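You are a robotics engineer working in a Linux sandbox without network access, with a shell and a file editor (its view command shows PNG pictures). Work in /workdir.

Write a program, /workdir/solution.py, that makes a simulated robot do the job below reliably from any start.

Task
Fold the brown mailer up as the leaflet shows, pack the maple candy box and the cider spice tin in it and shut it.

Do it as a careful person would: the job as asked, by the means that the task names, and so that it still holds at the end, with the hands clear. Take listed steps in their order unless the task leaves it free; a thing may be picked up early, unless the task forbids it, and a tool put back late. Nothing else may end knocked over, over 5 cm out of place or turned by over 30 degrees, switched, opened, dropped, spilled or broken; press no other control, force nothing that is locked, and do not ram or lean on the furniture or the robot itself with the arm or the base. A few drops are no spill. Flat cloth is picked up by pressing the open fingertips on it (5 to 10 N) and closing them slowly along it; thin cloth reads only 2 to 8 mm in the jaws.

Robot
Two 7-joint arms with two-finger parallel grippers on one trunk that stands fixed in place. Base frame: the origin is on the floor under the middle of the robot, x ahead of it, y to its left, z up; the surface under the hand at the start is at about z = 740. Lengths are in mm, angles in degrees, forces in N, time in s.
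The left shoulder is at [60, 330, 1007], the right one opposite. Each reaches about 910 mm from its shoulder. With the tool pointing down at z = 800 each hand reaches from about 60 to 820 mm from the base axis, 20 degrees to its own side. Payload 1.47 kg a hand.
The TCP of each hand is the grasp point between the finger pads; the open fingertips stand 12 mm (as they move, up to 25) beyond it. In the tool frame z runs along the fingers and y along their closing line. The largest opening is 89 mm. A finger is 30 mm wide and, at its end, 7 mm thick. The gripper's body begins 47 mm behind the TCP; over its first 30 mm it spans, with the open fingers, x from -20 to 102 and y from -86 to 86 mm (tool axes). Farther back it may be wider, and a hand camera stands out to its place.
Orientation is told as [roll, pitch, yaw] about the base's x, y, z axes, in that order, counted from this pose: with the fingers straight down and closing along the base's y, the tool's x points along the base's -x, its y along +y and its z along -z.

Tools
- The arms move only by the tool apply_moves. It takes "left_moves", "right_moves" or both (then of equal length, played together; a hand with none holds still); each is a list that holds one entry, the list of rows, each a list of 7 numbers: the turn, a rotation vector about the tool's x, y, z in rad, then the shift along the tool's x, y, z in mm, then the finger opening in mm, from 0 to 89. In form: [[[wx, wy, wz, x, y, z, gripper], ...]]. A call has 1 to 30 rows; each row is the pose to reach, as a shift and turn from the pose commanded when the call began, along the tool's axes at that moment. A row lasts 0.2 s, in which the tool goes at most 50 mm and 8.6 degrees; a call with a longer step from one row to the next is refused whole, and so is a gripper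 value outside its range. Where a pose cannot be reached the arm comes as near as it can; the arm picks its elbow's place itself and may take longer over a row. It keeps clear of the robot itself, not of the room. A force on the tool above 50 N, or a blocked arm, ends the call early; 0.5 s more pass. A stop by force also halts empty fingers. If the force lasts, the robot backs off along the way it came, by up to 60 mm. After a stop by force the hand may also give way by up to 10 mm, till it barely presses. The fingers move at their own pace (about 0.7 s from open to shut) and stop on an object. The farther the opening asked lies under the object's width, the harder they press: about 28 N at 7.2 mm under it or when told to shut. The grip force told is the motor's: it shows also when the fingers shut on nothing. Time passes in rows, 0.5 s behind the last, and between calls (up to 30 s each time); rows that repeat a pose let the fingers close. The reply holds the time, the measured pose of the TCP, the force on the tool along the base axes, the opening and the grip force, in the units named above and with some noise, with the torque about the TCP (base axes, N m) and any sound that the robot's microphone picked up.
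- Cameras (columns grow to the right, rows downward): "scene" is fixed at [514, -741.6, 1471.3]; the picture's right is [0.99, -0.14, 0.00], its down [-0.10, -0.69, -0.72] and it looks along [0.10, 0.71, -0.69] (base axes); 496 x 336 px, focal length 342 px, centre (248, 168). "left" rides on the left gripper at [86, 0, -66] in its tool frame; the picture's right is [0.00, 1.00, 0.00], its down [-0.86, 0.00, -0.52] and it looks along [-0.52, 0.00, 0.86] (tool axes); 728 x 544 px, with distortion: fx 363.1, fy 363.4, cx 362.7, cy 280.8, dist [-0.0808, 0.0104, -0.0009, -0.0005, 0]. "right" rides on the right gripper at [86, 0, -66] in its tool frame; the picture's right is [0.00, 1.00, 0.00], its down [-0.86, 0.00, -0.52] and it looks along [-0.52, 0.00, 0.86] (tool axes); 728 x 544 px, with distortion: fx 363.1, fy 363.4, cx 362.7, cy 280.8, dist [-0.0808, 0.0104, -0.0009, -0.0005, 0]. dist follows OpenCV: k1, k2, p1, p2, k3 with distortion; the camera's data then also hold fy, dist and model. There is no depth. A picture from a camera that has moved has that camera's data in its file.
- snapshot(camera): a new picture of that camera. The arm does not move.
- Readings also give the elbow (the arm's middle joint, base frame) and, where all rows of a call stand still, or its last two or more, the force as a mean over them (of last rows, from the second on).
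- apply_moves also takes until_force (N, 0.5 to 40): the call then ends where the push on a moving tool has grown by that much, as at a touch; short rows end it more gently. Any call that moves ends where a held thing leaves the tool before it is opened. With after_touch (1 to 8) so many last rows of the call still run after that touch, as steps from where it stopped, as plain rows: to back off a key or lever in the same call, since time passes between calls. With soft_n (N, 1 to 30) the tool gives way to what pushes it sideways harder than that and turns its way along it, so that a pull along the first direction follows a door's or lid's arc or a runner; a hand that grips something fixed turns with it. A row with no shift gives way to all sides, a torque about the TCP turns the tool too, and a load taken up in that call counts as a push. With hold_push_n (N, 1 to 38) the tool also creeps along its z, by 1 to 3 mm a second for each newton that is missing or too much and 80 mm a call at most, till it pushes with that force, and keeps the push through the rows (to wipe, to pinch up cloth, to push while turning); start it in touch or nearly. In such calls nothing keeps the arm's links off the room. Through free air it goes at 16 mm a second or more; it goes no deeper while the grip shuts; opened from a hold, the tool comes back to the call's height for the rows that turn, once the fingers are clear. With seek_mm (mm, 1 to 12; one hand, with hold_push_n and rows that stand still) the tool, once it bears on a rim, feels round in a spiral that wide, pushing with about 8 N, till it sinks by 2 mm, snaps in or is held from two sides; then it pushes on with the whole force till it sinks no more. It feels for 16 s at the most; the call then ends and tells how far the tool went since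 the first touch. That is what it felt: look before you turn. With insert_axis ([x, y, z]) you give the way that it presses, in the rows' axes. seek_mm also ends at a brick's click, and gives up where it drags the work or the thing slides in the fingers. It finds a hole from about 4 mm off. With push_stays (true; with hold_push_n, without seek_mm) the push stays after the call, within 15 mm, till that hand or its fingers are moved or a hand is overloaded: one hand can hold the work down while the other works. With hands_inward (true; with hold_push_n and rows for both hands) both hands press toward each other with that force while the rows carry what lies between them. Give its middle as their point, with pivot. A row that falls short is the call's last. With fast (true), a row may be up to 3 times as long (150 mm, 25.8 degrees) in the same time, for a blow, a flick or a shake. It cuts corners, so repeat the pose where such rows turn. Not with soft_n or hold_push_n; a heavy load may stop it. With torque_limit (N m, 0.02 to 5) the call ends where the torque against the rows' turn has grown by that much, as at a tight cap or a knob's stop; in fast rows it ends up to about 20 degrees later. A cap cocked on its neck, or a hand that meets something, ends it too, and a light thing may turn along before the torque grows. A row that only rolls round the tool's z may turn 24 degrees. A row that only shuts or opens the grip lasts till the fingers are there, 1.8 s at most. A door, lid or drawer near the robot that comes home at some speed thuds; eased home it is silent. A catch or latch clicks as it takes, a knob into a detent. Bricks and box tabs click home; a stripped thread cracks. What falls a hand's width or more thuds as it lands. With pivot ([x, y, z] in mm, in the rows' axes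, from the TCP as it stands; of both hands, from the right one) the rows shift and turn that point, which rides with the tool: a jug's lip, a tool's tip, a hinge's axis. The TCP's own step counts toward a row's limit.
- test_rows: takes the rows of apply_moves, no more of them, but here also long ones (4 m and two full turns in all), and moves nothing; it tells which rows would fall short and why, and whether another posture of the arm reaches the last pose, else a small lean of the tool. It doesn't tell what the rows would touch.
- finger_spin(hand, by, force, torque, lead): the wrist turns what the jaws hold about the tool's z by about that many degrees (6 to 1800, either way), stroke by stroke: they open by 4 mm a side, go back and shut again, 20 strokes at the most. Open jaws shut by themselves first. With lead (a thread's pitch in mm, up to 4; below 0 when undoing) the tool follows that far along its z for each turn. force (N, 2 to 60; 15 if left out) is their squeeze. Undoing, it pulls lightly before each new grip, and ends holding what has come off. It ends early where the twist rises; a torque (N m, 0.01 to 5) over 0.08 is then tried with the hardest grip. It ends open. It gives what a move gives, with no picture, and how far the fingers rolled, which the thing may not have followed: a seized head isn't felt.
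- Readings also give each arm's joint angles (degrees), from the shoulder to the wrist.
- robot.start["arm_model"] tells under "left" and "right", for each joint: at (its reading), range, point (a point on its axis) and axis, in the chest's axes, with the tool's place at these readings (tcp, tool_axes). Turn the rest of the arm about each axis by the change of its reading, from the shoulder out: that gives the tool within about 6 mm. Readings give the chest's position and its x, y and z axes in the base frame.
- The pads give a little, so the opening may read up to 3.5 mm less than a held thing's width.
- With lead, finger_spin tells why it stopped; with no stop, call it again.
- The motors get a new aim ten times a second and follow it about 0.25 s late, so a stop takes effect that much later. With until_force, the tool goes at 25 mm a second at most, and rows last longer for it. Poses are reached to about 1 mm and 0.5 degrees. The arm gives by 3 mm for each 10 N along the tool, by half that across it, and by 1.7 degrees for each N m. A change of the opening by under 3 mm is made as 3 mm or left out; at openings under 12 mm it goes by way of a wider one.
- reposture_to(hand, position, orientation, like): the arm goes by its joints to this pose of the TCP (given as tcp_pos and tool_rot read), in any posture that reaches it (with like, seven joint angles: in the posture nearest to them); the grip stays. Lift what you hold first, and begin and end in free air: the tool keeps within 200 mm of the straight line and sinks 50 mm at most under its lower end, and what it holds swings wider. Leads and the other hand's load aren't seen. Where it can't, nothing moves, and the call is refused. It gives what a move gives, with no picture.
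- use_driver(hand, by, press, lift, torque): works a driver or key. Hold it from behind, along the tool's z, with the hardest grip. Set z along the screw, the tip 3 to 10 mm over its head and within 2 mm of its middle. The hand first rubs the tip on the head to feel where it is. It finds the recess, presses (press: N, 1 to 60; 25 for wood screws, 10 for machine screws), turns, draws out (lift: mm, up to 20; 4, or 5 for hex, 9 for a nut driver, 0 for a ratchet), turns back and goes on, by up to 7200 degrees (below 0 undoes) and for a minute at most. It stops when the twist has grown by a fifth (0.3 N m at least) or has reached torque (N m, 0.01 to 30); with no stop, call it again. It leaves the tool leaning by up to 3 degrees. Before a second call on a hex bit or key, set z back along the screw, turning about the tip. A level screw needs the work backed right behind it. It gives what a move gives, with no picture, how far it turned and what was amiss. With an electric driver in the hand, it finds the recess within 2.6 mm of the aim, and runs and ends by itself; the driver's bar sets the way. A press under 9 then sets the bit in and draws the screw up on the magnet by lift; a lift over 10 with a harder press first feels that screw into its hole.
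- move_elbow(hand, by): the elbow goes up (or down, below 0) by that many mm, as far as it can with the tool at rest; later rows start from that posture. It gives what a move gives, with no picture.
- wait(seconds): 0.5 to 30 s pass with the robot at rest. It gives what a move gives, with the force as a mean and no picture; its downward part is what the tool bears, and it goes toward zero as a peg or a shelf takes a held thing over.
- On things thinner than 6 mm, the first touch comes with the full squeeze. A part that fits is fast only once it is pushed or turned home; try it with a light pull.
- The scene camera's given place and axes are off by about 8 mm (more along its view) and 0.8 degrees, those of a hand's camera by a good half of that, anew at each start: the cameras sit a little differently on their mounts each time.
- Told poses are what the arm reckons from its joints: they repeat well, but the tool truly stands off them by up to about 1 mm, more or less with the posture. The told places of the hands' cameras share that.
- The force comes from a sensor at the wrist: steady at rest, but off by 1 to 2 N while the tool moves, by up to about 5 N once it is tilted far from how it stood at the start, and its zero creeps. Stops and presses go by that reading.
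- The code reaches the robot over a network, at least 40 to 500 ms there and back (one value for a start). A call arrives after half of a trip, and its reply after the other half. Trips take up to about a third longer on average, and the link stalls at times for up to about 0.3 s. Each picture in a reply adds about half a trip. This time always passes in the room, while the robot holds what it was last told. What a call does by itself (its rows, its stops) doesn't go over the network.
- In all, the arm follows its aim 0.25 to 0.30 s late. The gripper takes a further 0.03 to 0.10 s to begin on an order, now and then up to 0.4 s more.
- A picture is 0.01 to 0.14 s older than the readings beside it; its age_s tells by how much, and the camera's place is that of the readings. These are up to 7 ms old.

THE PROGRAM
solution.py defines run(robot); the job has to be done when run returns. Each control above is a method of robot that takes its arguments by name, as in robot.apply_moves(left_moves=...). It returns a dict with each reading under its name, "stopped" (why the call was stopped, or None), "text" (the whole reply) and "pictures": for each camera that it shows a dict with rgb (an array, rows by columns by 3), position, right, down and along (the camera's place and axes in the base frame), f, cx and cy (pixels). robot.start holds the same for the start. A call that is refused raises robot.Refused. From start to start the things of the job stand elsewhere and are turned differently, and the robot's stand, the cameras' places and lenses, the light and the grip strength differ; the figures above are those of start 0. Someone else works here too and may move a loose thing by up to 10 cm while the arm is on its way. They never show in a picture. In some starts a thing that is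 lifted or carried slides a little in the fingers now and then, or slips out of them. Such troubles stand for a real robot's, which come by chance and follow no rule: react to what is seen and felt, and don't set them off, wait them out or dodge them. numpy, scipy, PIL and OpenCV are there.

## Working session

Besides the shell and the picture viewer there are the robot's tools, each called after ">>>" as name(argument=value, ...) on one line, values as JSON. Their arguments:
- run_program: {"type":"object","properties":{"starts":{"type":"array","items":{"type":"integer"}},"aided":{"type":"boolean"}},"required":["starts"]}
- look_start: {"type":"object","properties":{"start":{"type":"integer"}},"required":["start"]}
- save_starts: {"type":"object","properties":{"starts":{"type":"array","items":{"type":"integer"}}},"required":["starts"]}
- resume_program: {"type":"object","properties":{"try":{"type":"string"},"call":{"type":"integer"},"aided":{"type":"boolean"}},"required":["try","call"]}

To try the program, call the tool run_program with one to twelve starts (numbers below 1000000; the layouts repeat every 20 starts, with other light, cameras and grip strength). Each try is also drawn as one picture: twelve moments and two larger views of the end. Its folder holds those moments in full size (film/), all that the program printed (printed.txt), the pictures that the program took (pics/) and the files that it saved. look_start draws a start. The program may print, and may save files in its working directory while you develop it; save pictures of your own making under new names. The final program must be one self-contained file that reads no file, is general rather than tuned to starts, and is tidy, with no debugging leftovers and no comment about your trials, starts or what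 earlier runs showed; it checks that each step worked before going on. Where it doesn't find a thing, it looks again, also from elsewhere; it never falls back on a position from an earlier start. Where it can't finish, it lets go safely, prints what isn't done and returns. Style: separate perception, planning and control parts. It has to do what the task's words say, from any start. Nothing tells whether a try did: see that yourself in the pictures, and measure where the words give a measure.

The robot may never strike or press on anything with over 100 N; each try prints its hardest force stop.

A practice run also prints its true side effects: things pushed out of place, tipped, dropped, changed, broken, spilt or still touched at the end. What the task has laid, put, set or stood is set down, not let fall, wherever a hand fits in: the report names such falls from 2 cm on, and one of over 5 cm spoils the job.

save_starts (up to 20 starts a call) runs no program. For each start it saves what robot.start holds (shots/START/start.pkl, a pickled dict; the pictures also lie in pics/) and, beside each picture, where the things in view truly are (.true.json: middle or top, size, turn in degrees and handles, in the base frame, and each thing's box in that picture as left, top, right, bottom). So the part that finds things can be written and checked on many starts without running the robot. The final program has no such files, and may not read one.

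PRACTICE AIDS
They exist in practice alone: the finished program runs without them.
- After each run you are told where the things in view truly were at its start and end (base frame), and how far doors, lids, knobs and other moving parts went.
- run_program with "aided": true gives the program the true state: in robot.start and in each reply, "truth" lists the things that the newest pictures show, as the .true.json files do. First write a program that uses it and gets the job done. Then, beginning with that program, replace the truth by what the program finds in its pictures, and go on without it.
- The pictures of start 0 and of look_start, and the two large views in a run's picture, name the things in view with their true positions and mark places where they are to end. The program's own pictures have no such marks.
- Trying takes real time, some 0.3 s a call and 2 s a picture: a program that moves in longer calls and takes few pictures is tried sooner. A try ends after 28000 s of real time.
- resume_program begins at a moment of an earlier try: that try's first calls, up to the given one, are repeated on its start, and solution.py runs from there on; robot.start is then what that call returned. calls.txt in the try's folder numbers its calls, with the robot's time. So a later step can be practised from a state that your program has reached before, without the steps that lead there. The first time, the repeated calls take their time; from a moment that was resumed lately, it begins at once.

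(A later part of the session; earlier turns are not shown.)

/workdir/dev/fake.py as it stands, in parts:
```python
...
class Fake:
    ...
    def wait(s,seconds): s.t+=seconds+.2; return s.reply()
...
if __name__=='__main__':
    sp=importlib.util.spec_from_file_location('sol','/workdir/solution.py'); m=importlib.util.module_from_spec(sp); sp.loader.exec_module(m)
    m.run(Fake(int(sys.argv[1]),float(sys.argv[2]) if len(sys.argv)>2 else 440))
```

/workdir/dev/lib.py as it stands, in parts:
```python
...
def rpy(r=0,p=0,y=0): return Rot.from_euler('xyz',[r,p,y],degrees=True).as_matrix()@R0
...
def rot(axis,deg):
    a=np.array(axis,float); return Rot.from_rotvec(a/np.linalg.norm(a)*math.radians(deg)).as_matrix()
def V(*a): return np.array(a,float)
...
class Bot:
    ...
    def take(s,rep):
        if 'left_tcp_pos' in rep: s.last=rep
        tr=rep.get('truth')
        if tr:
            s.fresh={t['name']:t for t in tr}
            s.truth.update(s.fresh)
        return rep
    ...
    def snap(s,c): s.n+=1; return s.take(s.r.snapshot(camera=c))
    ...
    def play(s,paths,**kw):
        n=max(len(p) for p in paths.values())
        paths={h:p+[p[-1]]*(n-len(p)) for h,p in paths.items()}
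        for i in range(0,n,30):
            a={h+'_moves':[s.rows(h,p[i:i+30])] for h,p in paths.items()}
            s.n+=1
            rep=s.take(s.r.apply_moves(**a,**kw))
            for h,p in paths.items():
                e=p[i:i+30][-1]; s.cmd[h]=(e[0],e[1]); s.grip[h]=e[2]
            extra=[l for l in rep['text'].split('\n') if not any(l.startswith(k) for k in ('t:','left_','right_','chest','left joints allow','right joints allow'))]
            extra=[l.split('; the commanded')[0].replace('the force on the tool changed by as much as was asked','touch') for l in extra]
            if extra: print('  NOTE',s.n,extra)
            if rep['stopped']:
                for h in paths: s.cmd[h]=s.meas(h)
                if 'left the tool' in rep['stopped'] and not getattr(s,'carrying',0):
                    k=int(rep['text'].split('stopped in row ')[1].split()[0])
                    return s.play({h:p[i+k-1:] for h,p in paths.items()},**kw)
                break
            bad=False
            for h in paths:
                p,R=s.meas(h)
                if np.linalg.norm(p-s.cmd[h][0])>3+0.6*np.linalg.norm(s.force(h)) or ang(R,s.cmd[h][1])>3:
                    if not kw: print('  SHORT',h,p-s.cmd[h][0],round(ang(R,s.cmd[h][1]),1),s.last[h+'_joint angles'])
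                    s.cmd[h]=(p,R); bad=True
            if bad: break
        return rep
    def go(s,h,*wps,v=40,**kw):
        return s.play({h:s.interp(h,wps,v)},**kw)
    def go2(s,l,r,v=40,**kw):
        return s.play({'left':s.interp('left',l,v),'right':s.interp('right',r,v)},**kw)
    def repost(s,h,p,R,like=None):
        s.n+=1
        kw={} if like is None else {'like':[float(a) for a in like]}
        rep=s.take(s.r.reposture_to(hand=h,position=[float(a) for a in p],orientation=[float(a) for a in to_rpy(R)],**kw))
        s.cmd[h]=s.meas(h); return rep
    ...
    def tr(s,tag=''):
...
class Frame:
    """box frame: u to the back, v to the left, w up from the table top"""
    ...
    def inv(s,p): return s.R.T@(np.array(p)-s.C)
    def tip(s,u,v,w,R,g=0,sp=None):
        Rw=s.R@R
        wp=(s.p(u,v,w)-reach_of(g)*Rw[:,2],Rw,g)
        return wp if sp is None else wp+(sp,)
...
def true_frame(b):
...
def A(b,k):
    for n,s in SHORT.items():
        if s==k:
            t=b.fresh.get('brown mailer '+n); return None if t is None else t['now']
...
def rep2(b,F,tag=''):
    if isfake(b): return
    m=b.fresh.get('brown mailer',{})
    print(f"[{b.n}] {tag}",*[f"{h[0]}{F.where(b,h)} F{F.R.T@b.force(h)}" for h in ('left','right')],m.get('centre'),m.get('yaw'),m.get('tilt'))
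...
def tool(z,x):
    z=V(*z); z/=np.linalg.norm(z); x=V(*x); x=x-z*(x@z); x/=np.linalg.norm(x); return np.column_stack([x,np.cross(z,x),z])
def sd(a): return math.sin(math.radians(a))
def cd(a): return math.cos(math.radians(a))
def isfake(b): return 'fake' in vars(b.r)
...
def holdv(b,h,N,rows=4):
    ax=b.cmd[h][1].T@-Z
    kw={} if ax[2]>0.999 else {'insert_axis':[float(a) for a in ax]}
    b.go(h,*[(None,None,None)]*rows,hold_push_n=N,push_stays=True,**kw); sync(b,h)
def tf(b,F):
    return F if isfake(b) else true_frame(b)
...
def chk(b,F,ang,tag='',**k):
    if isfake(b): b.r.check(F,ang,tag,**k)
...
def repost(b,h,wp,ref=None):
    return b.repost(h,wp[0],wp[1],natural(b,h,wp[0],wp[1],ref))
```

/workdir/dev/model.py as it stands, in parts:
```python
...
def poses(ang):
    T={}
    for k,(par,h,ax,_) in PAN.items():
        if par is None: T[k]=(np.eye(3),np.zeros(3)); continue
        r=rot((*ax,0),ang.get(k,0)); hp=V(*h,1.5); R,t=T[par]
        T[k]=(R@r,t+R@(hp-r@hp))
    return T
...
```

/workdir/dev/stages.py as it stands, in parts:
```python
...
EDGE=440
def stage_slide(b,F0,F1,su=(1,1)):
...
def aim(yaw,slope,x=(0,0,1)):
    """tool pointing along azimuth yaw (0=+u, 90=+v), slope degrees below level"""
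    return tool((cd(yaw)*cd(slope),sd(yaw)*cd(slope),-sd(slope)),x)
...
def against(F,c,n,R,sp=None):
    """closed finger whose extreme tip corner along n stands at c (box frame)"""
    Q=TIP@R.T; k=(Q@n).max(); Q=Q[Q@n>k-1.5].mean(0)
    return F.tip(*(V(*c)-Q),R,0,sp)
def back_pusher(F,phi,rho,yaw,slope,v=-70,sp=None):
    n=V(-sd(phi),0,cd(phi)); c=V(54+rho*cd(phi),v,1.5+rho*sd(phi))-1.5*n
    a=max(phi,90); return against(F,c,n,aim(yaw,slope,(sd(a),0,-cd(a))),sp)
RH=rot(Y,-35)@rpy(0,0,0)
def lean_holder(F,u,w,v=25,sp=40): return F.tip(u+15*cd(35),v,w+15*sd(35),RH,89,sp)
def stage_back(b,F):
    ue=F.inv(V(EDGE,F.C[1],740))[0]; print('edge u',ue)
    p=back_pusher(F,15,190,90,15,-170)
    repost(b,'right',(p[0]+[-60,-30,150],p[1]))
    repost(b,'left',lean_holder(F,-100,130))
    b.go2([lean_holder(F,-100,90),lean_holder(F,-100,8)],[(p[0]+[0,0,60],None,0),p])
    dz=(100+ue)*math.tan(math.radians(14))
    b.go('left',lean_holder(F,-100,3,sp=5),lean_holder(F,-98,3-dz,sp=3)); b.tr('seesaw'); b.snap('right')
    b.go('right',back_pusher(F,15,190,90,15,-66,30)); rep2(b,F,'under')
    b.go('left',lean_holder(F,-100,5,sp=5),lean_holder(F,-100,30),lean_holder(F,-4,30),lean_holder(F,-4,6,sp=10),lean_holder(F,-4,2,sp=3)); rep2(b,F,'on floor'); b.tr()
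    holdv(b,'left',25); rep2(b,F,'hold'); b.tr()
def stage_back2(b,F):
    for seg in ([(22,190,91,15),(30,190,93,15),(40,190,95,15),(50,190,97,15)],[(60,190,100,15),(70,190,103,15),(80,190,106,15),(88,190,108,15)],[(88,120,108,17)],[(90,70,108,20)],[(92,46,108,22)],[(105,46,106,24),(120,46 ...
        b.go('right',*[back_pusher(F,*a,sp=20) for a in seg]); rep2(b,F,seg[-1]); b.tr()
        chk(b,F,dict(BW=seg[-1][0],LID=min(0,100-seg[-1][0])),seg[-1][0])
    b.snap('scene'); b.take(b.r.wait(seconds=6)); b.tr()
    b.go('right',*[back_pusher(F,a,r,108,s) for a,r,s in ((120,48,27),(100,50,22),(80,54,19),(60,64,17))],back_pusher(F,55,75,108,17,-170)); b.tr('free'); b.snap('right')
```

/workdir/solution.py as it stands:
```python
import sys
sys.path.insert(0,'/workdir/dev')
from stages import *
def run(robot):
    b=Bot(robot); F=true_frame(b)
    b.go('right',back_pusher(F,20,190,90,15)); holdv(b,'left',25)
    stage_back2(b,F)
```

```bash
cd /workdir
python3 - <<'E'
s=open('dev/stages.py').read()
s=s.replace("RH=rot(Y,-35)@rpy(0,0,0)\ndef lean_holder(F,u,w,v=25,sp=40): return F.tip(u+15*cd(35),v,w+15*sd(35),RH,89,sp)",
"RH=rot(Y,-42)@rpy(0,0,0)\ndef lean_holder(F,u,w,v=25,sp=40): return F.tip(u+15*cd(42),v,w+15*sd(42),RH,89,sp)")
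i=s.index("    b.go('left',lean_holder(F,-100,5,sp=5)")
s=s[:i]+'''def stage_back2(b,F):
    b.go('left',lean_holder(F,-100,5,sp=5),lean_holder(F,-100,30),lean_holder(F,-16,30),lean_holder(F,-16,6,sp=10),lean_holder(F,-16,2,sp=3))
    holdv(b,'left',25); rep2(b,F,'hold'); b.tr()
    for seg in ([(22,190,91,15),(30,190,93,15),(40,190,95,15),(50,190,97,15),(60,190,100,15),(70,190,103,15),(80,190,106,15),(88,190,108,15)],[(88,120,108,17),(90,70,108,20),(92,46,108,22),(105,46,106,24),(120,46,106,27),(130,46,106,30)],[(141,46,106,32)]):
        b.go('right',*[back_pusher(F,*a,sp=25) for a in seg]); rep2(b,F,seg[-1]); b.tr()
        chk(b,F,dict(BW=seg[-1][0],LID=min(0,118-seg[-1][0])),seg[-1][0])
    b.take(b.r.wait(seconds=10)); b.tr()
    b.go('right',*[back_pusher(F,a,r,108,s) for a,r,s in ((120,48,27),(100,50,22),(80,54,19),(60,64,17))],back_pusher(F,55,75,108,17,-170)); b.tr('free')
SG={'left':1,'right':-1}; OT={'left':'right','right':'left'}
def holder(F,h,u,v,w,g,sp=40): return F.tip(u,v,w,rpy(0,0,SG[h]*10),g,sp)
def put_holder(b,F,h,u,v,g,N=25):
    b.go(h,holder(F,h,u,v,80,g),holder(F,h,u,v,8,g),holder(F,h,u,v,2,g,3)); holdv(b,h,N)
RF=rot(Y,-35)@rpy(0,0,0)
def front_pusher(F,phi,rho=46,v=45,sp=20):
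    n=V(sd(phi),0,cd(phi)); return against(F,V(-54-rho*cd(phi),v,1.5+rho*sd(phi))-1.5*n,n,RF,sp)
def stage_front(b,F):
    b.go('left',lean_holder(F,-16,15,sp=6),lean_holder(F,-60,60),against(F,(-125,45,30),Z,RF))
    p=back_pusher(F,55,75,108,17,-170); b.go('right',(p[0]+[0,-20,110],None,None))
    repost(b,'right',holder(F,'right',0,-120,170,80))
    b.go('right',holder(F,'right',12,-35,100,80)); put_holder(b,F,'right',12,-35,80); chk(b,F,dict(BW=79,LID=-9),'hold')
    b.go('left',against(F,(-122,45,-22),Z,RF),against(F,(-100,45,-22),Z,RF))
    for seg in ((0,15,30,45,60,75,90,105,120,130),(141,)):
        b.go('left',*[front_pusher(F,a) for a in seg]); rep2(b,F,seg[-1]); b.tr(); chk(b,F,dict(BW=79,LID=-9,FW=seg[-1]),seg[-1])
    b.take(b.r.wait(seconds=10)); b.tr()
    b.go('left',*[front_pusher(F,a,48) for a in (120,100,80,60)]); b.tr('free')
import model
def ear_pusher(F,h,back,phi,e,r=38,hh=26,out=0,sp=20):
    s=SG[h]; k=('L' if s>0 else 'R')+('BE' if back else 'FE'); R,t=model.poses({'BW':phi,'FW':phi,k:e})[k]
    c=R@V((54+hh)*(1 if back else -1),s*(95+r),-out)+t
    return against(F,c,R[:,2],aim(-s*90,30,(1,0,0)),sp)
def stage_ears(b,F,h,emax=158,T=6):
    s=SG[h]; c='L' if s>0 else 'R'; RE=aim(-s*90,30,(1,0,0))
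    for back in (1,0):
        phi=A(b,'BW' if back else 'FW') if not isfake(b) else 79
        k=c+('BE' if back else 'FE'); base=dict(BW=79,FW=79,LID=-9); base.update({} if back else {c+'BE':90})
        p=ear_pusher(F,h,back,phi,0,out=12); side=F.R@V(0,s,0)
        if back: repost(b,h,(p[0]+side*70+[0,0,130],p[1]))
        else: b.go(h,(p[0]+side*60+[0,0,10],p[1],0))
        b.go(h,(p[0]+side*45+[0,0,10],p[1],0),p); chk(b,F,base,k+'0')
        for seg in ((0,20,40,60,80,100,120,140),(emax,)):
            b.go(h,*[ear_pusher(F,h,back,phi,e) for e in seg]); rep2(b,F,seg[-1]); b.tr(); chk(b,F,{**base,k:seg[-1]},seg[-1])
        b.take(b.r.wait(seconds=T))
        b.go(h,*[ear_pusher(F,h,back,phi,e,r) for e,r in ((140,40),(120,42),(100,42),(80,42),(60,50))],F.tip(0,s*175,45,RE,0)); b.tr('free')
'''
open('dev/stages.py','w').write(s)
E
cat > dev/all.py <<'E'
import sys
sys.path.insert(0,'/workdir/dev')
from stages import *
def run(robot):
    b=Bot(robot); F0=true_frame(b); robot.verbose=False
    F=Frame(EDGE+33,-20,0)
    stage_slide(b,F0,F); stage_back(b,F)
    robot.verbose=True
    stage_back2(b,F); stage_front(b,F)
    b.go('left',against(F,(-110,120,150),Z,RF))
    stage_ears(b,F,'left')
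E
sed -i "s#spec_from_file_location('sol','/workdir/solution.py')#spec_from_file_location('sol',sys.argv[3] if len(sys.argv)>3 else '/workdir/solution.py')#" dev/fake.py
python3 dev/fake.py 0 440 dev/all.py | cut -c1-170 | tail -n +5
```

```text
    #13 t=30 n=13 l: J4m40 low2pad-1 q[49,24,-5,129,-100,27,-41] 
    #14 t=31 n=4 l: J4m52 low2pad-1 q[49,24,-5,129,-100,27,-41] 
    #15 t=35 n=15 r: J2m51 low35knuckle1 q[-5,34,5,98,64,92,-39] 
      chk 88 l.pad-1/FL:-1 l.cam/FW:2 r.pad-1/TF:-0
    #16 t=38 n=12 r: J4m69 low31knuckle1 q[0,35,6,112,62,69,-85] gap48bar-1/pad-1
      chk 130 l.pad-1/FL:-1 l.cam/FW:2 l.box/LID:2 l.box/TF:6 r.pad1/BW:0 r.pad-1/LID:5
    #17 t=40 n=2 r: J4m67 low27pad1 q[0,34,7,114,61,66,-97] gap43bar-1/pad-1
      chk 141 l.pad-1/FL:-1 l.cam/FW:2 l.box/LID:0 l.box/TF:-1 r.pad1/BW:0 r.pad-1/LID:5
    #18 t=53 n=12 r: J2m61 low20knuckle1 q[-10,57,1,81,58,95,-47] gap46bar-1/pad-1
    #19 t=55 n=8 l: J4m33 low6pad-1 q[55,8,1,148,-85,29,-45] 
    #20 t=57 n=3 r: J2m66 low63knuckle1 q[-12,45,0,83,57,102,-41] 
    #21 repost right [25, 0, 0, 124, 0, 56, -145] err 0
    #22 t=61 n=3 r: J7m33 low100pad-1 q[29,15,4,118,-1,47,-136] 
    #23 t=63 n=5 r: J7m39 low2pad-1 q[30,26,3,120,-2,33,-135] gap64body/cam
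    #24 t=64 n=4 r: J7m40 low2pad-1 q[30,26,3,120,-2,33,-135] gap64knuckle-1/cam
      chk hold r.pad-1/FL:-1
    #25 t=66 n=3 l: J4m35 low999 q[54,20,-1,141,-99,27,-33] gap47box/cam
    #26 t=69 n=11 l: J4m36 low35pad-1 q[48,14,-5,138,-86,22,-56] gap5body/cam
      chk 130 l.pad-1/FW:-0 r.pad-1/FL:-1 r.knuckle-1/FW:2 r.knuckle-1/RFE:5
    #27 t=70 n=1 l: J4m44 low23pad-1 q[48,15,-5,137,-87,22,-55] gap5body/cam
      chk 141 l.pad-1/FW:-0 r.pad-1/FL:-1 r.pad-1/FW:-1
    #28 t=81 n=4 l: J4m37 low44pad-1 q[52,8,-2,144,-84,26,-52] gap6knuckle-1/cam
    #29 t=83 n=4 l: J4m19 low999 q[53,-27,-5,162,-58,33,-85] gap44body/cam
    #30 repost left [-9, 22, 2, 114, 63, 73, -44] err 0
    #31 t=88 n=7 l: J4m66 low7bar-1 q[-4,38,7,113,73,60,-56] 
      chk LBE0 r.pad-1/FL:-1
    #32 t=91 n=9 l: J4m52 low10bar-1 q[0,30,12,126,83,53,-61] gap34bar1/knuckle1
      chk 140 l.pad1/LBE:-0 r.pad-1/FL:-1
    #33 t=91 n=1 l: J4m57 low23bar-1 q[1,30,12,124,83,53,-59] gap25bar1/knuckle1
      chk 158 l.pad1/LBE:-0 r.pad-1/FL:-1
    #34 t=100 n=8 l: J4m49 low19bar-1 q[-8,23,5,132,72,63,-62] gap33bar1/knuckle1
    #35 t=101 n=3 l: J4m34 low31bar-1 q[-11,17,3,147,73,63,-72] 
    #36 t=103 n=4 l: J4m34 low41cam q[-6,19,9,147,84,58,-73] 
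      chk LFE0 r.pad-1/FL:-1
    #37 t=105 n=9 l: J4m36 low18bar-1 q[0,26,13,133,86,53,-65] gap42pad1/knuckle1
      chk 140 l.pad1/LFE:-0 r.pad-1/FL:-1
    #38 t=106 n=1 l: J4m46 low23bar-1 q[1,24,14,135,88,52,-65] gap38pad1/knuckle1
      chk 158 l.pad1/LFE:-0 l.cam/LW:0 r.pad-1/FL:-1
    #39 t=115 n=8 l: J4m43 low19bar-1 q[-9,23,5,132,72,63,-62] gap41pad1/knuckle1
```

```bash
cd /workdir; python3 - <<'E'
s=open('dev/stages.py').read()
s=s.replace("rpy(0,0,SG[h]*10),g,sp)","rpy(0,0,0),g,sp)").replace("12,-35,100,80","20,-40,100,80").replace("'right',12,-35,80","'right',20,-40,80")
s=s.replace("rho=46,v=45","rho=46,v=55").replace("(-125,45,30)","(-125,55,30)").replace("(-122,45,-22)","(-122,55,-22)").replace("(-100,45,-22)","(-100,55,-22)")
s=s.replace("aim(-s*90,30,(1,0,0))","aim(-s*90,24,(1,0,0))").replace("hh=26","hh=30")
s+='''
def side_point(th,al,rho=42):
    d=lambda a:V(cd(a),sd(a)); a=th+2*al
    P=V(98,1.5)+59*d(th)+7*d(th+al)+rho*d(a); n=V(-sd(a),cd(a)); return P-1.5*n,n
def side_pusher(F,h,th,al,u,pitch,g=0,rho=42,sp=20):
    """inner finger of the hand against the inner wall's outer face"""
    s=SG[h]; (cs,cw),(ns,nw)=side_point(th,al,rho); R=rot(Y,-pitch)@rpy(0,0,0); n=V(0,s*ns,nw)
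    T=np.array([(x,-s*(g/2+y),z) for x in(-15,15) for y,z in((0,0),(7,0),(12,-6))],float)@R.T
    k=(T@n).max(); Q=T[T@n>k-1.0].mean(0)
    return F.tip(*(V(u,s*cs,cw)-Q),R,g,sp)
def side_ang(c,th,al): return {c+'O':th,c+'T':al,c+'I':al}
def stage_side(b,F,h,base):
    s=SG[h]; c='L' if s>0 else 'R'
    p=against(F,(-70,s*200,-18),Z,RF)
    repost(b,h,(p[0]+[0,0,170],p[1])); b.go(h,p,against(F,(-40,s*200,-18),Z,RF))
    for seg in ([(0,0,-40,35),(15,5,-38,35),(30,6,-36,33),(45,6,-34,30),(60,6,-32,25)],[(75,6,-30,15),(84,6,-20,8),(90,6,0,0)],[(90,15,0,0),(90,25,0,0),(90,35,0,0),(90,45,0,0)]):
        b.go(h,*[side_pusher(F,h,*a) for a in seg]); rep2(b,F,seg[-1]); b.tr(); chk(b,F,{**base,**side_ang(c,*seg[-1][:2])},seg[-1])
    b.snap(h)
def stage_side2(b,F,h,base):
    s=SG[h]; c='L' if s>0 else 'R'
    for al,sb in ((45,107),(52,106),(60,104),(68,102),(75,101),(82,100.5),(87,100),(90,100)):
        g=sb-side_point(90,al)[0][0]
        b.go(h,side_pusher(F,h,90,al,0,0,g,sp=8),(None,None,None)); rep2(b,F,(al,round(g))); b.tr(); chk(b,F,{**base,**side_ang(c,90,al)},al)
'''
open('dev/stages.py','w').write(s)
s=open('dev/all.py').read()
s=s.replace("    robot.verbose=True\n    stage_back2(b,F); stage_front(b,F)","    stage_back2(b,F); robot.verbose=True; stage_front(b,F)")
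s+='''    swap(b,F,'left',0,35,80)
    stage_ears(b,F,'right')
    base=dict(BW=79,FW=79,LID=-9,LFE=90,RFE=90,LBE=90,RBE=90)
    b.go('left',holder(F,'left',0,35,12,80,5),holder(F,'left',0,62,12,0),(None,None,None)); put_holder(b,F,'left',0,62,0)
    b.go('right',(b.cmd['right'][0]+[0,0,120],None,None))
    stage_side(b,F,'right',base); stage_side2(b,F,'right',base)
'''
open('dev/all.py','w').write(s)
open('dev/stages.py','a').write('''def swap(b,F,h,u,v,g):
    o=OT[h]; s=SG[h]
    b.go2(*[[(b.cmd[k][0]+[0,0,10],None,None,5),(b.cmd[k][0]+[0,0,110],None,None)]+([holder(F,k,0,-s*230,150,0)] if k==o else []) for k in ('left','right')])
    repost(b,h,holder(F,h,0,s*120,170,g)); b.go(h,holder(F,h,u,v,100,g)); put_holder(b,F,h,u,v,g)
''')
E
python3 dev/fake.py 0 440 dev/all.py | cut -c1-170 | grep -E "chk|gap[0-9][a-z]|gap1[0-9][a-z]|m[0-9] |m1[0-9] |MISS|repost|low-" | tail -n +4
```

```text
    #21 repost right [25, 0, 0, 124, 0, 56, -155] err 0
      chk hold r.pad-1/FL:-1 r.box/LID:3
      chk 130 l.pad-1/FW:-0 r.pad-1/FL:-1 r.box/LID:3
      chk 141 l.pad-1/FW:-0 r.pad-1/FL:-1 r.box/LID:3
    #29 t=83 n=4 l: J4m19 low999 q[53,-27,-5,162,-58,33,-85] gap67body/cam
    #30 repost left [-12, 25, 3, 113, 66, 78, -47] err 0
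      chk LBE0 r.pad-1/FL:-1 r.box/LID:3
      chk 140 l.pad1/LBE:-0 r.pad-1/FL:-1 r.box/LID:3
      chk 158 l.pad-1/LBE:-0 r.pad-1/FL:-1 r.box/LID:3
      chk LFE0 r.pad-1/FL:-1 r.box/LID:3
      chk 140 l.pad1/LFE:-0 r.pad-1/FL:-1 r.box/LID:3
      chk 158 l.pad-1/LFE:-0 l.cam/LW:6 r.pad-1/FL:-1 r.box/LID:3
    #40 t=118 n=10 l: J4m48 low38knuckle-1 q[-12,10,5,133,69,75,-52] r: J7m7 low7pad-1 q[17,-6,-6,132,-1,53,-168] 
    #41 repost left [28, 3, 1, 120, 0, 56, -151] err 0
    #45 repost right [-18, 26, 4, 111, 62, 81, -48] err 0
      chk RBE0 l.pad-1/FL:-1
      chk 140 l.pad-1/FL:-1 r.pad-1/RBE:-0
      chk 158 l.pad-1/FL:-1 r.pad1/RBE:-0
      chk RFE0 l.pad-1/FL:-1
      chk 140 l.pad-1/FL:-1 r.pad-1/RFE:-0
      chk 158 l.pad-1/FL:-1 r.pad1/RFE:-0 r.cam/RW:6
    #59 repost right [12, -39, 8, 176, -31, 12, -131] err 0
    #60 t=169 n=6 r: J4m4 low999 q[-96,-47,122,166,-19,-46,-116] 
    #61 t=172 n=10 r: J4m10 low57pad-1 q[-2,-14,26,161,-26,9,-130] 
      chk (60, 6, -32, 25) l.pad-1/FL:-1 l.knuckle1/LFE:4 l.knuckle1/LBE:4 r.bar1/RI:-1
      chk (90, 6, 0, 0) l.pad-1/FL:-1 l.knuckle1/LFE:4 l.knuckle1/LBE:4 r.bar1/RI:-0
      chk (90, 45, 0, 0) l.pad-1/FL:-1 l.knuckle1/LFE:4 l.knuckle1/LBE:4 r.pad-1/RI:-0
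      chk 45 l.pad-1/FL:-1 l.knuckle1/LFE:4 l.knuckle1/LBE:4 r.pad1/RI:-0
      chk 52 l.pad-1/FL:-1 l.knuckle1/LFE:4 l.knuckle1/LBE:4 r.pad1/RI:0
      chk 60 l.pad-1/FL:-1 l.knuckle1/LFE:4 l.knuckle1/LBE:4 r.pad-1/RO:4 r.pad-1/RT:4 r.pad1/RI:-0
      chk 68 l.pad-1/FL:-1 l.knuckle1/LFE:4 l.knuckle1/LBE:4 r.pad-1/RFE:5 r.pad-1/RBE:5 r.pad-1/RO:2 r.pad-1/RT:2 r.pad1/RI:-0
      chk 75 l.pad-1/FL:-1 l.knuckle1/LFE:4 l.knuckle1/LBE:4 r.pad-1/RFE:4 r.pad-1/RBE:4 r.pad-1/RO:1 r.pad-1/RT:2 r.pad1/RI:-0
      chk 82 l.pad-1/FL:-1 l.knuckle1/LFE:4 l.knuckle1/LBE:4 r.pad-1/RFE:5 r.pad-1/RBE:5 r.pad-1/RO:2 r.pad-1/RT:2 r.pad1/RI:1
      chk 87 l.pad-1/FL:-1 l.knuckle1/LFE:4 l.knuckle1/LBE:4 r.pad-1/RFE:4 r.pad-1/RBE:4 r.pad-1/RO:1 r.pad-1/RT:1 r.pad1/RI:1
      chk 90 l.pad-1/FL:-1 l.knuckle1/LFE:4 l.knuckle1/LBE:4 r.pad-1/RFE:4 r.pad-1/RBE:4 r.pad-1/RO:1 r.pad1/RT:1 r.pad1/RI:1
```

```bash
cd /workdir; python3 - <<'E'
s=open('dev/stages.py').read()
s=s.replace("def holder(F,h,u,v,w,g,sp=40): return F.tip(u,v,w,rpy(0,0,0),g,sp)","def holder(F,h,u,v,w,g,sp=40): return F.tip(u,v,w,rpy(0,0,0 if g>50 else SG[h]*90),g,sp)")
s=s.replace("def side_pusher(F,h,th,al,u,pitch,g=0,rho=42,sp=20):","def side_R(s,roll,pitch): return tool((math.tan(math.radians(pitch)),-s*math.tan(math.radians(roll)),-1),(1,0,0))\ndef side_pusher(F,h,th,al,u,roll,pitch,g=0,rho=42,sp=20):")
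s=s.replace("R=rot(Y,-pitch)@rpy(0,0,0); n=V(0,s*ns,nw)","R=side_R(s,roll,pitch); n=V(0,s*ns,nw)").replace("(x,-s*(g/2+y),z)","(x,s*(g/2+y),z)")
i=s.index("    p=against(F,(-70,s*200,-18)"); j=s.index("        b.go(h,*[side_pusher(F,h,*a) for a in seg])")
s=s[:i]+'''    ue=F.inv(V(EDGE,F.p(0,s*215,0)[1],740))[0]; u0=ue-19; R=side_R(s,40,0)
    p=against(F,(u0,s*232,-16),Z,R)
    b.go(h,(p[0]+[0,0,70],p[1],0),p,against(F,(u0,s*208,-16),Z,R))
    for seg in ([(0,0,u0,40,0),(12,3,u0,40,0),(24,5,u0+10,40,5),(36,6,-25,38,10),(48,6,-12,35,15),(60,6,0,30,20)],[(75,6,0,22,22),(84,6,0,15,22),(90,6,0,10,22)],[(90,15,0,5,22),(90,25,0,0,22),(90,35,0,0,22),(90,45,0,0,22)]):
'''+s[j:]
s=s.replace("side_pusher(F,h,90,al,0,0,g,sp=8)","side_pusher(F,h,90,al,0,0,22,g,sp=8)")
s=s.replace("[holder(F,k,0,-s*230,150,0)]","[holder(F,k,-20,-s*230,150,0)]")
open('dev/stages.py','w').write(s)
s=open('dev/all.py').read()
s=s.replace("""holder(F,'left',0,62,12,0),(None,None,None)); put_holder(b,F,'left',0,62,0)
    b.go('right',(b.cmd['right'][0]+[0,0,120],None,None))""","""holder(F,'left',0,35,70,80),holder(F,'left',0,55,70,0)); put_holder(b,F,'left',0,55,0)""")
open('dev/all.py','w').write(s)
E
python3 dev/fake.py 0 440 dev/all.py | cut -c1-170 | tail -n 32
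```

```text
      chk RFE0 l.pad-1/FL:-1
    #52 t=149 n=9 r: J4m38 low17body q[-10,28,13,134,82,61,-69] gap32knuckle-1/bar-1
      chk 140 l.pad-1/FL:-1 r.pad-1/RFE:-0
    #53 t=150 n=1 r: J4m45 low22knuckle1 q[-9,26,14,136,83,60,-69] gap26knuckle-1/bar-1
      chk 158 l.pad-1/FL:-1 r.pad1/RFE:-0 r.cam/RW:6
    #54 t=159 n=8 r: J4m44 low17knuckle1 q[-18,28,6,129,67,71,-65] gap31knuckle-1/bar-1
    #55 t=163 n=16 l: J7m34 low7pad-1 q[45,17,-10,118,4,44,-57] 
    #56 t=165 n=5 l: J4m61 low2pad-1 q[44,26,-9,120,6,35,-59] 
    #57 t=166 n=4 l: J4m61 low2pad-1 q[44,26,-9,120,6,35,-59] 
    #58 t=168 n=7 r: J4m37 low1body q[-10,20,6,142,65,43,-63] 
    #59 t=171 n=11 r: J4m33 low17body q[0,-2,15,146,71,24,-43] 
      chk (60, 6, 0, 30, 20) l.pad-1/FL:-1 r.bar-1/RI:0
    #60 t=173 n=4 r: J4m32 low89pad1 q[-4,-3,30,148,1,11,28] gap41cam/bar-1
      chk (90, 6, 0, 10, 22) l.pad-1/FL:-1 r.bar-1/RI:1
    #61 t=174 n=4 r: J4m37 low67pad-1 q[-3,10,35,136,-48,23,73] gap1cam/bar-1
      chk (90, 45, 0, 0, 22) l.pad-1/FL:-1 r.pad-1/RI:-0
    #62 t=176 n=5 r: J4m41 low65pad-1 q[-6,8,34,140,-47,20,70] gap1cam/pad-1
      chk 45 l.pad-1/FL:-1 r.pad-1/RI:-0
    #63 t=177 n=3 r: J4m42 low56pad-1 q[-5,10,33,139,-51,20,74] gap1cam/bar-1
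      chk 52 l.pad-1/FL:-1 r.pad-1/RI:0
    #64 t=179 n=3 r: J4m42 low44pad1 q[-4,12,31,138,-56,19,78] gap1cam/pad-1
      chk 60 l.pad-1/FL:-1 r.pad1/RO:4 r.pad1/RT:4 r.pad-1/RI:-0
    #65 t=180 n=3 r: J4m43 low34pad1 q[-3,14,30,138,-60,18,81] gap1stalk/knuckle-1
      chk 68 l.pad-1/FL:-1 r.pad1/RBE:5 r.pad1/RO:2 r.pad1/RT:2 r.pad-1/RI:-0
    #66 t=181 n=2 r: J4m43 low27pad-1 q[-2,14,29,138,-62,18,83] gap1cam/knuckle-1
      chk 75 l.pad-1/FL:-1 r.pad1/RFE:5 r.pad1/RBE:4 r.pad1/RO:1 r.pad1/RT:1 r.pad-1/RI:-0
    #67 t=182 n=2 r: J4m43 low21pad-1 q[-2,15,28,138,-64,17,84] gap2cam/knuckle-1
      chk 82 l.pad-1/FL:-1 r.pad1/RFE:5 r.pad1/RBE:5 r.pad1/RO:2 r.pad1/RT:2 r.pad-1/RI:1
    #68 t=184 n=2 r: J4m42 low19pad-1 q[-2,15,27,139,-65,17,84] gap2cam/body
      chk 87 l.pad-1/FL:-1 r.pad1/RFE:4 r.pad1/RBE:4 r.pad1/RO:1 r.pad1/RT:1 r.pad-1/RI:1
    #69 t=185 n=3 r: J4m41 low13pad-1 q[-1,14,26,140,-69,16,89] gap2cam/knuckle-1
      chk 90 l.pad-1/FL:-1 r.pad1/RFE:4 r.pad1/RBE:4 r.pad1/RO:1 r.pad-1/RT:1 r.pad-1/RI:1
```

```bash
cd /workdir; python3 - <<'E'
s=open('dev/stages.py').read()
s=s.replace("rpy(0,0,0 if g>50 else SG[h]*90)","rpy(0,0,0)")
s=s.replace("R=side_R(s,40,0)","R=side_R(s,36,0)").replace("(u0,s*232,-16)","(u0,s*232,-15)").replace("(u0,s*208,-16)","(u0,s*211,-15)").replace("u0,40,0)","u0,36,0)").replace("u0+10,40,5","u0+10,36,5").replace("-25,38,10","-25,36,10")
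open('dev/stages.py','w').write(s)
s=open('dev/all.py').read()
s=s.replace("""holder(F,'left',0,35,70,80),holder(F,'left',0,55,70,0)); put_holder(b,F,'left',0,55,0)""","""holder(F,'left',8,48,20,0),(None,None,None)); put_holder(b,F,'left',8,48,0)""")
open('dev/all.py','w').write(s)
E
python3 dev/fake.py 0 440 dev/all.py | cut -c1-170 | tail -n 22 | grep -v chk
cat > solution.py <<'E'
import sys
sys.path.insert(0,'/workdir/dev')
from stages import *
def run(robot):
    b=Bot(robot); F=Frame(471,-21.4,0.2)
    b.go('right',back_pusher(F,15,190,90,15))
    stage_back2(b,F); stage_front(b,F); F=tf(b,F)
    b.go('left',against(F,(-110,120,150),Z,RF))
    stage_ears(b,F,'left')
    swap(b,F,'left',0,35,80); F=tf(b,F)
    stage_ears(b,F,'right'); b.snap('scene'); b.snap('right')
E
```

```text
    #59 t=168 n=11 r: J4m33 low23body q[1,-2,14,146,70,24,-43] 
    #60 t=169 n=4 r: J4m32 low89pad1 q[-3,-3,30,148,1,11,28] 
    #61 t=171 n=4 r: J4m37 low67pad-1 q[-3,10,35,136,-47,23,73] gap19body/body
    #62 t=172 n=5 r: J4m41 low65pad-1 q[-6,8,34,140,-46,20,69] gap20body/knuckle-1
    #63 t=174 n=3 r: J4m42 low56pad-1 q[-4,10,32,139,-51,20,74] gap16body/knuckle-1
    #64 t=175 n=3 r: J4m42 low44pad-1 q[-3,12,31,139,-56,19,77] gap18body/knuckle-1
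    #65 t=177 n=3 r: J4m43 low34pad-1 q[-2,13,29,138,-59,18,80] gap23body/knuckle-1
    #66 t=178 n=2 r: J4m43 low27pad-1 q[-2,14,28,138,-62,18,82] gap34body/knuckle-1
    #67 t=179 n=2 r: J4m43 low21pad-1 q[-2,15,27,138,-64,17,84] gap42body/knuckle-1
    #68 t=180 n=2 r: J4m42 low19pad-1 q[-2,15,27,139,-65,17,84] gap50body/knuckle-1
    #69 t=181 n=3 r: J4m40 low13pad-1 q[-1,14,26,141,-69,16,88] gap53body/knuckle-1
```

>>> resume_program(try="019_start0", call=13, aided=true)

```text
start 0: the program crashed; ended at 129 s after 38 calls; force stops 1, the hardest at 50 N; side effects: gift box is still touched; gift box left back ear is still touched; gift box left side is still touched; picture: runs/021_start0/film.png
truly, at the start (base frame, mm): brown mailer middle [600.0, -109.0, 741.0], turned -91.0 degrees; maple candy box middle [568.0, 284.0, 748.0], turned -34.0 degrees; brown mailer inside top [604.0, -109.0, 743.0], turned -91.0 degrees; cider spice tin middle [582.0, -384.0, 748.0], turned -41.0 degrees; brown mailer right front ear middle [516.0, -226.0, 741.0], turned to -0.0 degrees (shut 90.0, open 0.0); brown mailer right inner wall middle [597.0, -302.0, 741.0], turned to 0.0 degrees (shut 90.0, open 0.0); brown mailer right wall top middle [597.0, -270.0, 741.0], turned to 0.0 degrees (shut 90.0, open 0.0); brown mailer right outer wall middle [598.0, -237.0, 741.0], turned to -0.0 degrees (shut 90.0, open 0.0); brown mailer front wall middle [517.0, -108.0, 741.0], turned to 0.0 degrees (shut 90.0, open 0.0); brown mailer right back ear middle [680.0, -229.0, 741.0], turned to 0.0 degrees (shut 90.0, open 0.0); brown mailer back wall middle [684.0, -111.0, 741.0], turned to -0.0 degrees (shut 90.0, open 0.0); brown mailer left front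 ear middle [520.0, 11.0, 741.0], turned to -0.0 degrees (shut 90.0, open 0.0); brown mailer right lid wing middle [764.0, -221.0, 741.0], turned to 0.0 degrees (shut 90.0, open 0.0); brown mailer left inner wall middle [604.0, 84.0, 741.0], turned to 0.0 degrees (shut 90.0, open 0.0); brown mailer left wall top middle [603.0, 52.0, 741.0], turned to 0.0 degrees (shut 90.0, open 0.0); brown mailer left outer wall middle [603.0, 19.0, 741.0], turned to -0.0 degrees (shut 90.0, open 0.0)
truly, at the end (base frame, mm): brown mailer middle [486.0, -65.0, 742.0], turned -55.0 degrees; maple candy box middle [574.0, 254.0, 748.0], turned -31.0 degrees; brown mailer inside top [489.0, -63.0, 743.0], turned -55.0 degrees; cider spice tin middle [582.0, -384.0, 748.0], turned -41.0 degrees; brown mailer left back ear middle [486.0, 79.0, 742.0], turned to -0.0 degrees (shut 90.0, open 0.0); brown mailer left outer wall middle [413.0, 41.0, 741.0], turned to -0.0 degrees (shut 90.0, open 0.0); brown mailer back wall middle [555.0, -17.0, 742.0], turned to 0.2 degrees (shut 90.0, open 0.0); brown mailer left wall top middle [394.0, 68.0, 741.0], turned to -0.1 degrees (shut 90.0, open 0.0); brown mailer left front ear middle [369.0, -1.0, 769.0], turned to 0.0 degrees (shut 90.0, open 0.0); brown mailer front wall middle [437.0, -99.0, 770.0], turned to 78.4 degrees (shut 90.0, open 0.0); brown mailer left inner wall middle [376.0, 94.0, 741.0], turned to -0.1 degrees (shut 90.0, open 0.0); brown mailer left lid wing middle [561.0, 119.0, 742.0], turned to 0.8 degrees (shut 90.0, open 0.0); brown mailer lid middle [622.0, 29.0, 742.0], turned to -0.2 degrees (shut 90.0, open 0.0); brown mailer right front ear middle [504.0, -196.0, 769.0], turned to 0.0 degrees (shut 90.0, open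 0.0); brown mailer right back ear middle [621.0, -116.0, 742.0], turned to -0.0 degrees (shut 90.0, open 0.0); brown mailer right outer wall middle [559.0, -170.0, 742.0], turned to 0.3 degrees (shut 90.0, open 0.0)
truly, parts that move: brown mailer right front ear turns from 90 (shut) to 0 (open) degrees: -0 at the start, -0 to -0 on the way, 0 at the end; brown mailer right inner wall turns from 90 (shut) to 0 (open) degrees: 0 at the start, 0 to 0 on the way, 0 at the end; brown mailer right wall top turns from 90 (shut) to 0 (open) degrees: 0 at the start, 0 to 1.3 on the way, 1 at the end; brown mailer right outer wall turns from 90 (shut) to 0 (open) degrees: -0 at the start, -0 to 2.6 on the way, 0.3 at the end; brown mailer front wall turns from 90 (shut) to 0 (open) degrees: 0 at the start, -1.2 to 133.9 on the way, 78.4 at the end; brown mailer right back ear turns from 90 (shut) to 0 (open) degrees: 0 at the start, -0.2 to 0 on the way, -0 at the end; brown mailer back wall turns from 90 (shut) to 0 (open) degrees: -0 at the start, -0.3 to 132 on the way, 0.2 at the end; brown mailer left front ear turns from 90 (shut) to 0 (open) degrees: -0 at the start, -0 to -0 on the way, 0 at the end

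[22] 158 l[40.1 76.7 33.3] F[ 8.2 18.  -3.8] r[ 22.1 -44.7   5.9] F[ -9.7 -12.4  16. ] [458.0, -44.0, 747.0] -78.0 3
[22]  FW=79 BW=73 RFE=0 LBE=1 RBE=0 LO=-0 LT=0 LI=0 RO=3 LID=-8 LW=8 RW=0 ([458.0, -44.0, 747.0], -78.0, 3)
  NOTE 23 ['stops so far: 1, the hardest at 50 N', 'stopped in row 8 (right hand): the held thing left the tool']
  NOTE 24 ['stops so far: 1, the hardest at 50 N']
[24] free FW=79 BW=70 RFE=0 LBE=1 RBE=-0 LT=-0 LI=-0 RO=1 RT=1 LID=-1 LW=1 RW=0 ([467.0, -48.0, 741.0], -61.0, 0)
  NOTE 25 ['stops so far: 1, the hardest at 50 N']
  NOTE 26 ['stops so far: 1, the hardest at 50 N']
  NOTE 27 ['stops so far: 1, the hardest at 50 N']
[27] 140 l[-16.   74.2  32.9] F[2.  6.  7.8] r[ 25.2 -40.1   4.8] F[ 0.1 -1.6  4.5] [479.0, -62.0, 741.0] -58.0 0
[27]  FW=79 BW=58 LFE=0 RFE=0 LBE=-6 RBE=-0 LO=0 LT=-0 LI=-0 RO=0 LID=-1 LW=1 ([479.0, -62.0, 741.0], -58.0, 0)
  NOTE 28 ['stops so far: 1, the hardest at 50 N']
[28] 158 l[-27.   64.   37.3] F[0.3 6.  7.5] r[ 24.8 -39.7   4.9] F[-0.3 -1.1  4.1] [484.0, -67.0, 741.0] -53.0 0
[28]  FW=78 BW=63 LFE=0 RFE=0 LBE=-1 RBE=-0 LO=0 LT=-0 LI=-0 RO=0 LID=-1 LW=1 ([484.0, -67.0, 741.0], -53.0, 0)
  NOTE 29 ['stops so far: 1, the hardest at 50 N']
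[29] free FW=78 BW=57 LFE=0 RFE=0 LBE=-1 RBE=-0 LO=0 LT=-0 LI=-0 RO=0 LID=-1 LW=1 ([486.0, -65.0, 741.0], -55.0, 0)
  NOTE 30 ['stops so far: 1, the hardest at 50 N']
  SHORT right [ 3.5 -1.2 -0.9] 0.9 [13.8, -10.0, -2.1, 137.3, 0.0, 52.0, -166.2]
  NOTE 32 ['stops so far: 1, the hardest at 50 N']
  NOTE 33 ['stops so far: 1, the hardest at 50 N']
  NOTE 34 ['stops so far: 1, the hardest at 50 N']
frame [485.8 -64.8] 34.6
Traceback (most recent call last):
  File "solution.py", line 11, in run
    stage_ears(b,F,'right'); b.snap('scene'); b.snap('right')
    ~~~~~~~~~~^^^^^^^^^^^^^
  File "/workdir/dev/stages.py", line 75, in stage_ears
    if back: repost(b,h,(p[0]+side*70+[0,0,130],p[1]))
             ~~~~~~^^^^^^^^^^^^^^^^^^^^^^^^^^^^^^^^^^^
  File "/workdir/dev/lib.py", line 182, in repost
    return b.repost(h,wp[0],wp[1],natural(b,h,wp[0],wp[1],ref))
                                  ~~~~~~~^^^^^^^^^^^^^^^^^^^^^
  File "/workdir/dev/lib.py", line 180, in natural
    return best[1]
           ~~~~^^^
TypeError: 'NoneType' object is not subscriptable
```

```bash
cd /workdir; grep -v "stops so far: 1, the hardest at 50 N'\]" runs/021_start0/printed.txt | sed -E 's/ (L|R)(O|T|I)=-?0//g' | head -32 | cut -c1-200; cat runs/021_start0/calls.txt | tr '\n' ';' | sed 's/apply_moves/am/g'
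```

```text
[3] hold l[-2.7 23.8 13.3] F[-4.6  5.4 25.8] r[252.5 -66.7  36.2] F[-0.1 -0.4 -0.7] [471.0, -21.0, 741.0] -90.0 0
[3]  FW=-1 BW=10 LFE=0 RFE=0 LBE=0 RBE=0 LID=8 RW=0 TF=1 ([471.0, -21.0, 741.0], -90.0, 0)
[4] (88, 190, 108, 15) l[-2.5 23.4 13.3] F[-4.8  4.9 25.8] r[ 75.7 -64.2 190.9] F[ 0.9  0.3 -0.3] [471.0, -21.0, 741.0] -90.0 0
[4]  FW=-1 BW=81 LFE=0 LBE=0 RBE=0 LID=10 LW=0 RW=0 TF=2 ([471.0, -21.0, 741.0], -90.0, 0)
[5] (130, 46, 106, 30) l[-2.5 23.3 13.3] F[-4.7  4.6 25.7] r[ 39.5 -62.6  46.5] F[6.5 0.3 2.1] [471.0, -21.0, 741.0] -90.0 0
[5]  FW=-1 BW=126 LFE=0 LBE=0 RBE=0 LID=-5 LW=0 RW=0 ([471.0, -21.0, 741.0], -90.0, 0)
[6] (141, 46, 106, 32) l[-2.6 23.3 13.3] F[-4.5  4.3 25.1] r[ 34.1 -61.6  46. ] F[8.  0.9 7.8] [471.0, -21.0, 741.0] -90.0 0
[6]  FW=-1 BW=131 LFE=0 LBE=0 RBE=0 LID=-13 LW=0 RW=0 ([471.0, -21.0, 741.0], -90.0, 0)
[6]  FW=-1 BW=132 LFE=0 LBE=0 RBE=0 LID=-14 LW=0 RW=0 ([471.0, -22.0, 741.0], -90.0, 0)
[7] free FW=-1 BW=75 LFE=0 LBE=0 RBE=0 LID=-1 RW=0 ([471.0, -22.0, 741.0], -90.0, 0)
  SHORT left [ -1.6   2.5 -12. ] 0.3 [51.2, 8.9, 4.3, 149.2, -89.8, 28.6, -40.3]
[15] 130 l[-39.4  53.   31.6] F[-3.1 -0.7  2.8] r[ 24.8 -37.3   1.5] F[-3.5 -2.2 23.5] [475.0, -18.0, 741.0] -92.0 0
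[15]  FW=121 BW=74 LFE=0 RFE=0 LBE=0 RBE=0 LID=-1 RW=0 ([475.0, -18.0, 741.0], -92.0, 0)
[16] 141 l[-31.5  52.7  25.8] F[-1.7 -1.4  3.7] r[ 24.8 -37.3   1.5] F[-3.3 -2.3 23.6] [475.0, -18.0, 741.0] -92.0 0
[16]  FW=134 BW=74 LFE=0 RFE=-0 LBE=0 RBE=0 LID=-1 RW=0 ([475.0, -18.0, 741.0], -92.0, 0)
[16]  FW=134 BW=74 LFE=0 RFE=-0 LBE=0 RBE=0 LID=-1 RW=0 ([475.0, -18.0, 741.0], -92.0, 0)
[17] free FW=79 BW=74 LFE=0 RFE=-0 LBE=0 RBE=0 LID=-1 RW=0 ([475.0, -18.0, 741.0], -92.0, 0)
frame [475. -18.] -1.8
  SHORT left [ 8.3  8.  12.4] 3.9 [-2.2, 40.7, 2.3, 107.8, 73.6, 65.9, -57.2]
  NOTE 21 ['stops so far: 1, the hardest at 50 N', 'stopped in row 4 (left hand): the force on the tool passed its limit at 50 N (the readings are from after the stop)']
[21] 140 l[ 81.8 124.9  20.2] F[-0.8  1.1  2.3] r[ 23.2 -39.2   3.9] F[-2.5 -0.5  5.6] [476.0, -18.0, 741.0] -92.0 0
[21]  FW=79 BW=74 RFE=-0 LBE=0 RBE=0 LID=-1 LW=0 ([476.0, -18.0, 741.0], -92.0, 0)
  SHORT left [ 7.9 16.2 -1.6] 1.6 [-0.1, 34.9, 7.6, 120.1, 82.7, 62.7, -62.4]
[22] 158 l[40.1 76.7 33.3] F[ 8.2 18.  -3.8] r[ 22.1 -44.7   5.9] F[ -9.7 -12.4  16. ] [458.0, -44.0, 747.0] -78.0 3
[22]  FW=79 BW=73 RFE=0 LBE=1 RBE=0 RO=3 LID=-8 LW=8 RW=0 ([458.0, -44.0, 747.0], -78.0, 3)
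  NOTE 23 ['stops so far: 1, the hardest at 50 N', 'stopped in row 8 (right hand): the held thing left the tool']
[24] free FW=79 BW=70 RFE=0 LBE=1 RBE=-0 RO=1 RT=1 LID=-1 LW=1 RW=0 ([467.0, -48.0, 741.0], -61.0, 0)
[27] 140 l[-16.   74.2  32.9] F[2.  6.  7.8] r[ 25.2 -40.1   4.8] F[ 0.1 -1.6  4.5] [479.0, -62.0, 741.0] -58.0 0
[27]  FW=79 BW=58 LFE=0 RFE=0 LBE=-6 RBE=-0 LID=-1 LW=1 ([479.0, -62.0, 741.0], -58.0, 0)
[28] 158 l[-27.   64.   37.3] F[0.3 6.  7.5] r[ 24.8 -39.7   4.9] F[-0.3 -1.1  4.1] [484.0, -67.0, 741.0] -53.0 0
[28]  FW=78 BW=63 LFE=0 RFE=0 LBE=-1 RBE=-0 LID=-1 LW=1 ([484.0, -67.0, 741.0], -53.0, 0)
[29] free FW=78 BW=57 LFE=0 RFE=0 LBE=-1 RBE=-0 LID=-1 LW=1 ([486.0, -65.0, 741.0], -55.0, 0)
1 2.3 s reposture_to;2 4.8 s reposture_to;3 6.4 s am;4 7.9 s am;5 9.4 s am;6 13.0 s am;7 14.6 s am;8 17.0 s reposture_to;9 19.1 s reposture_to;10 20.9 s am;11 22.9 s am;12 23.0 s snapshot;13 24.4 s am;14 27.7 s am;15 30.9 s am;16 32.3 s am;17 36.1 s am;18 39.1 s am;19 40.1 s am;20 50.7 s wait;21 53.9 s am;22 56.1 s am;23 57.5 s am;24 60.6 s reposture_to;25 61.9 s am;26 63.5 s am;27 64.9 s am;28 66.2 s am;29 69.0 s am;30 69.8 s am;31 80.4 s wait;32 81.8 s am;33 84.0 s am;34 87.4 s reposture_to;35 89.5 s am;36 90.7 s am;37 92.3 s am;38 98.9 s wait;39 101.5 s am;40 103.3 s am;41 104.5 s am;42 106.1 s am;43 108.5 s am;44 109.3 s am;45 116.0 s wait;46 118.2 s am;47 120.8 s am;48 123.7 s reposture_to;49 124.9 s am;50 127.1 s am;51 129.1 s am;
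```

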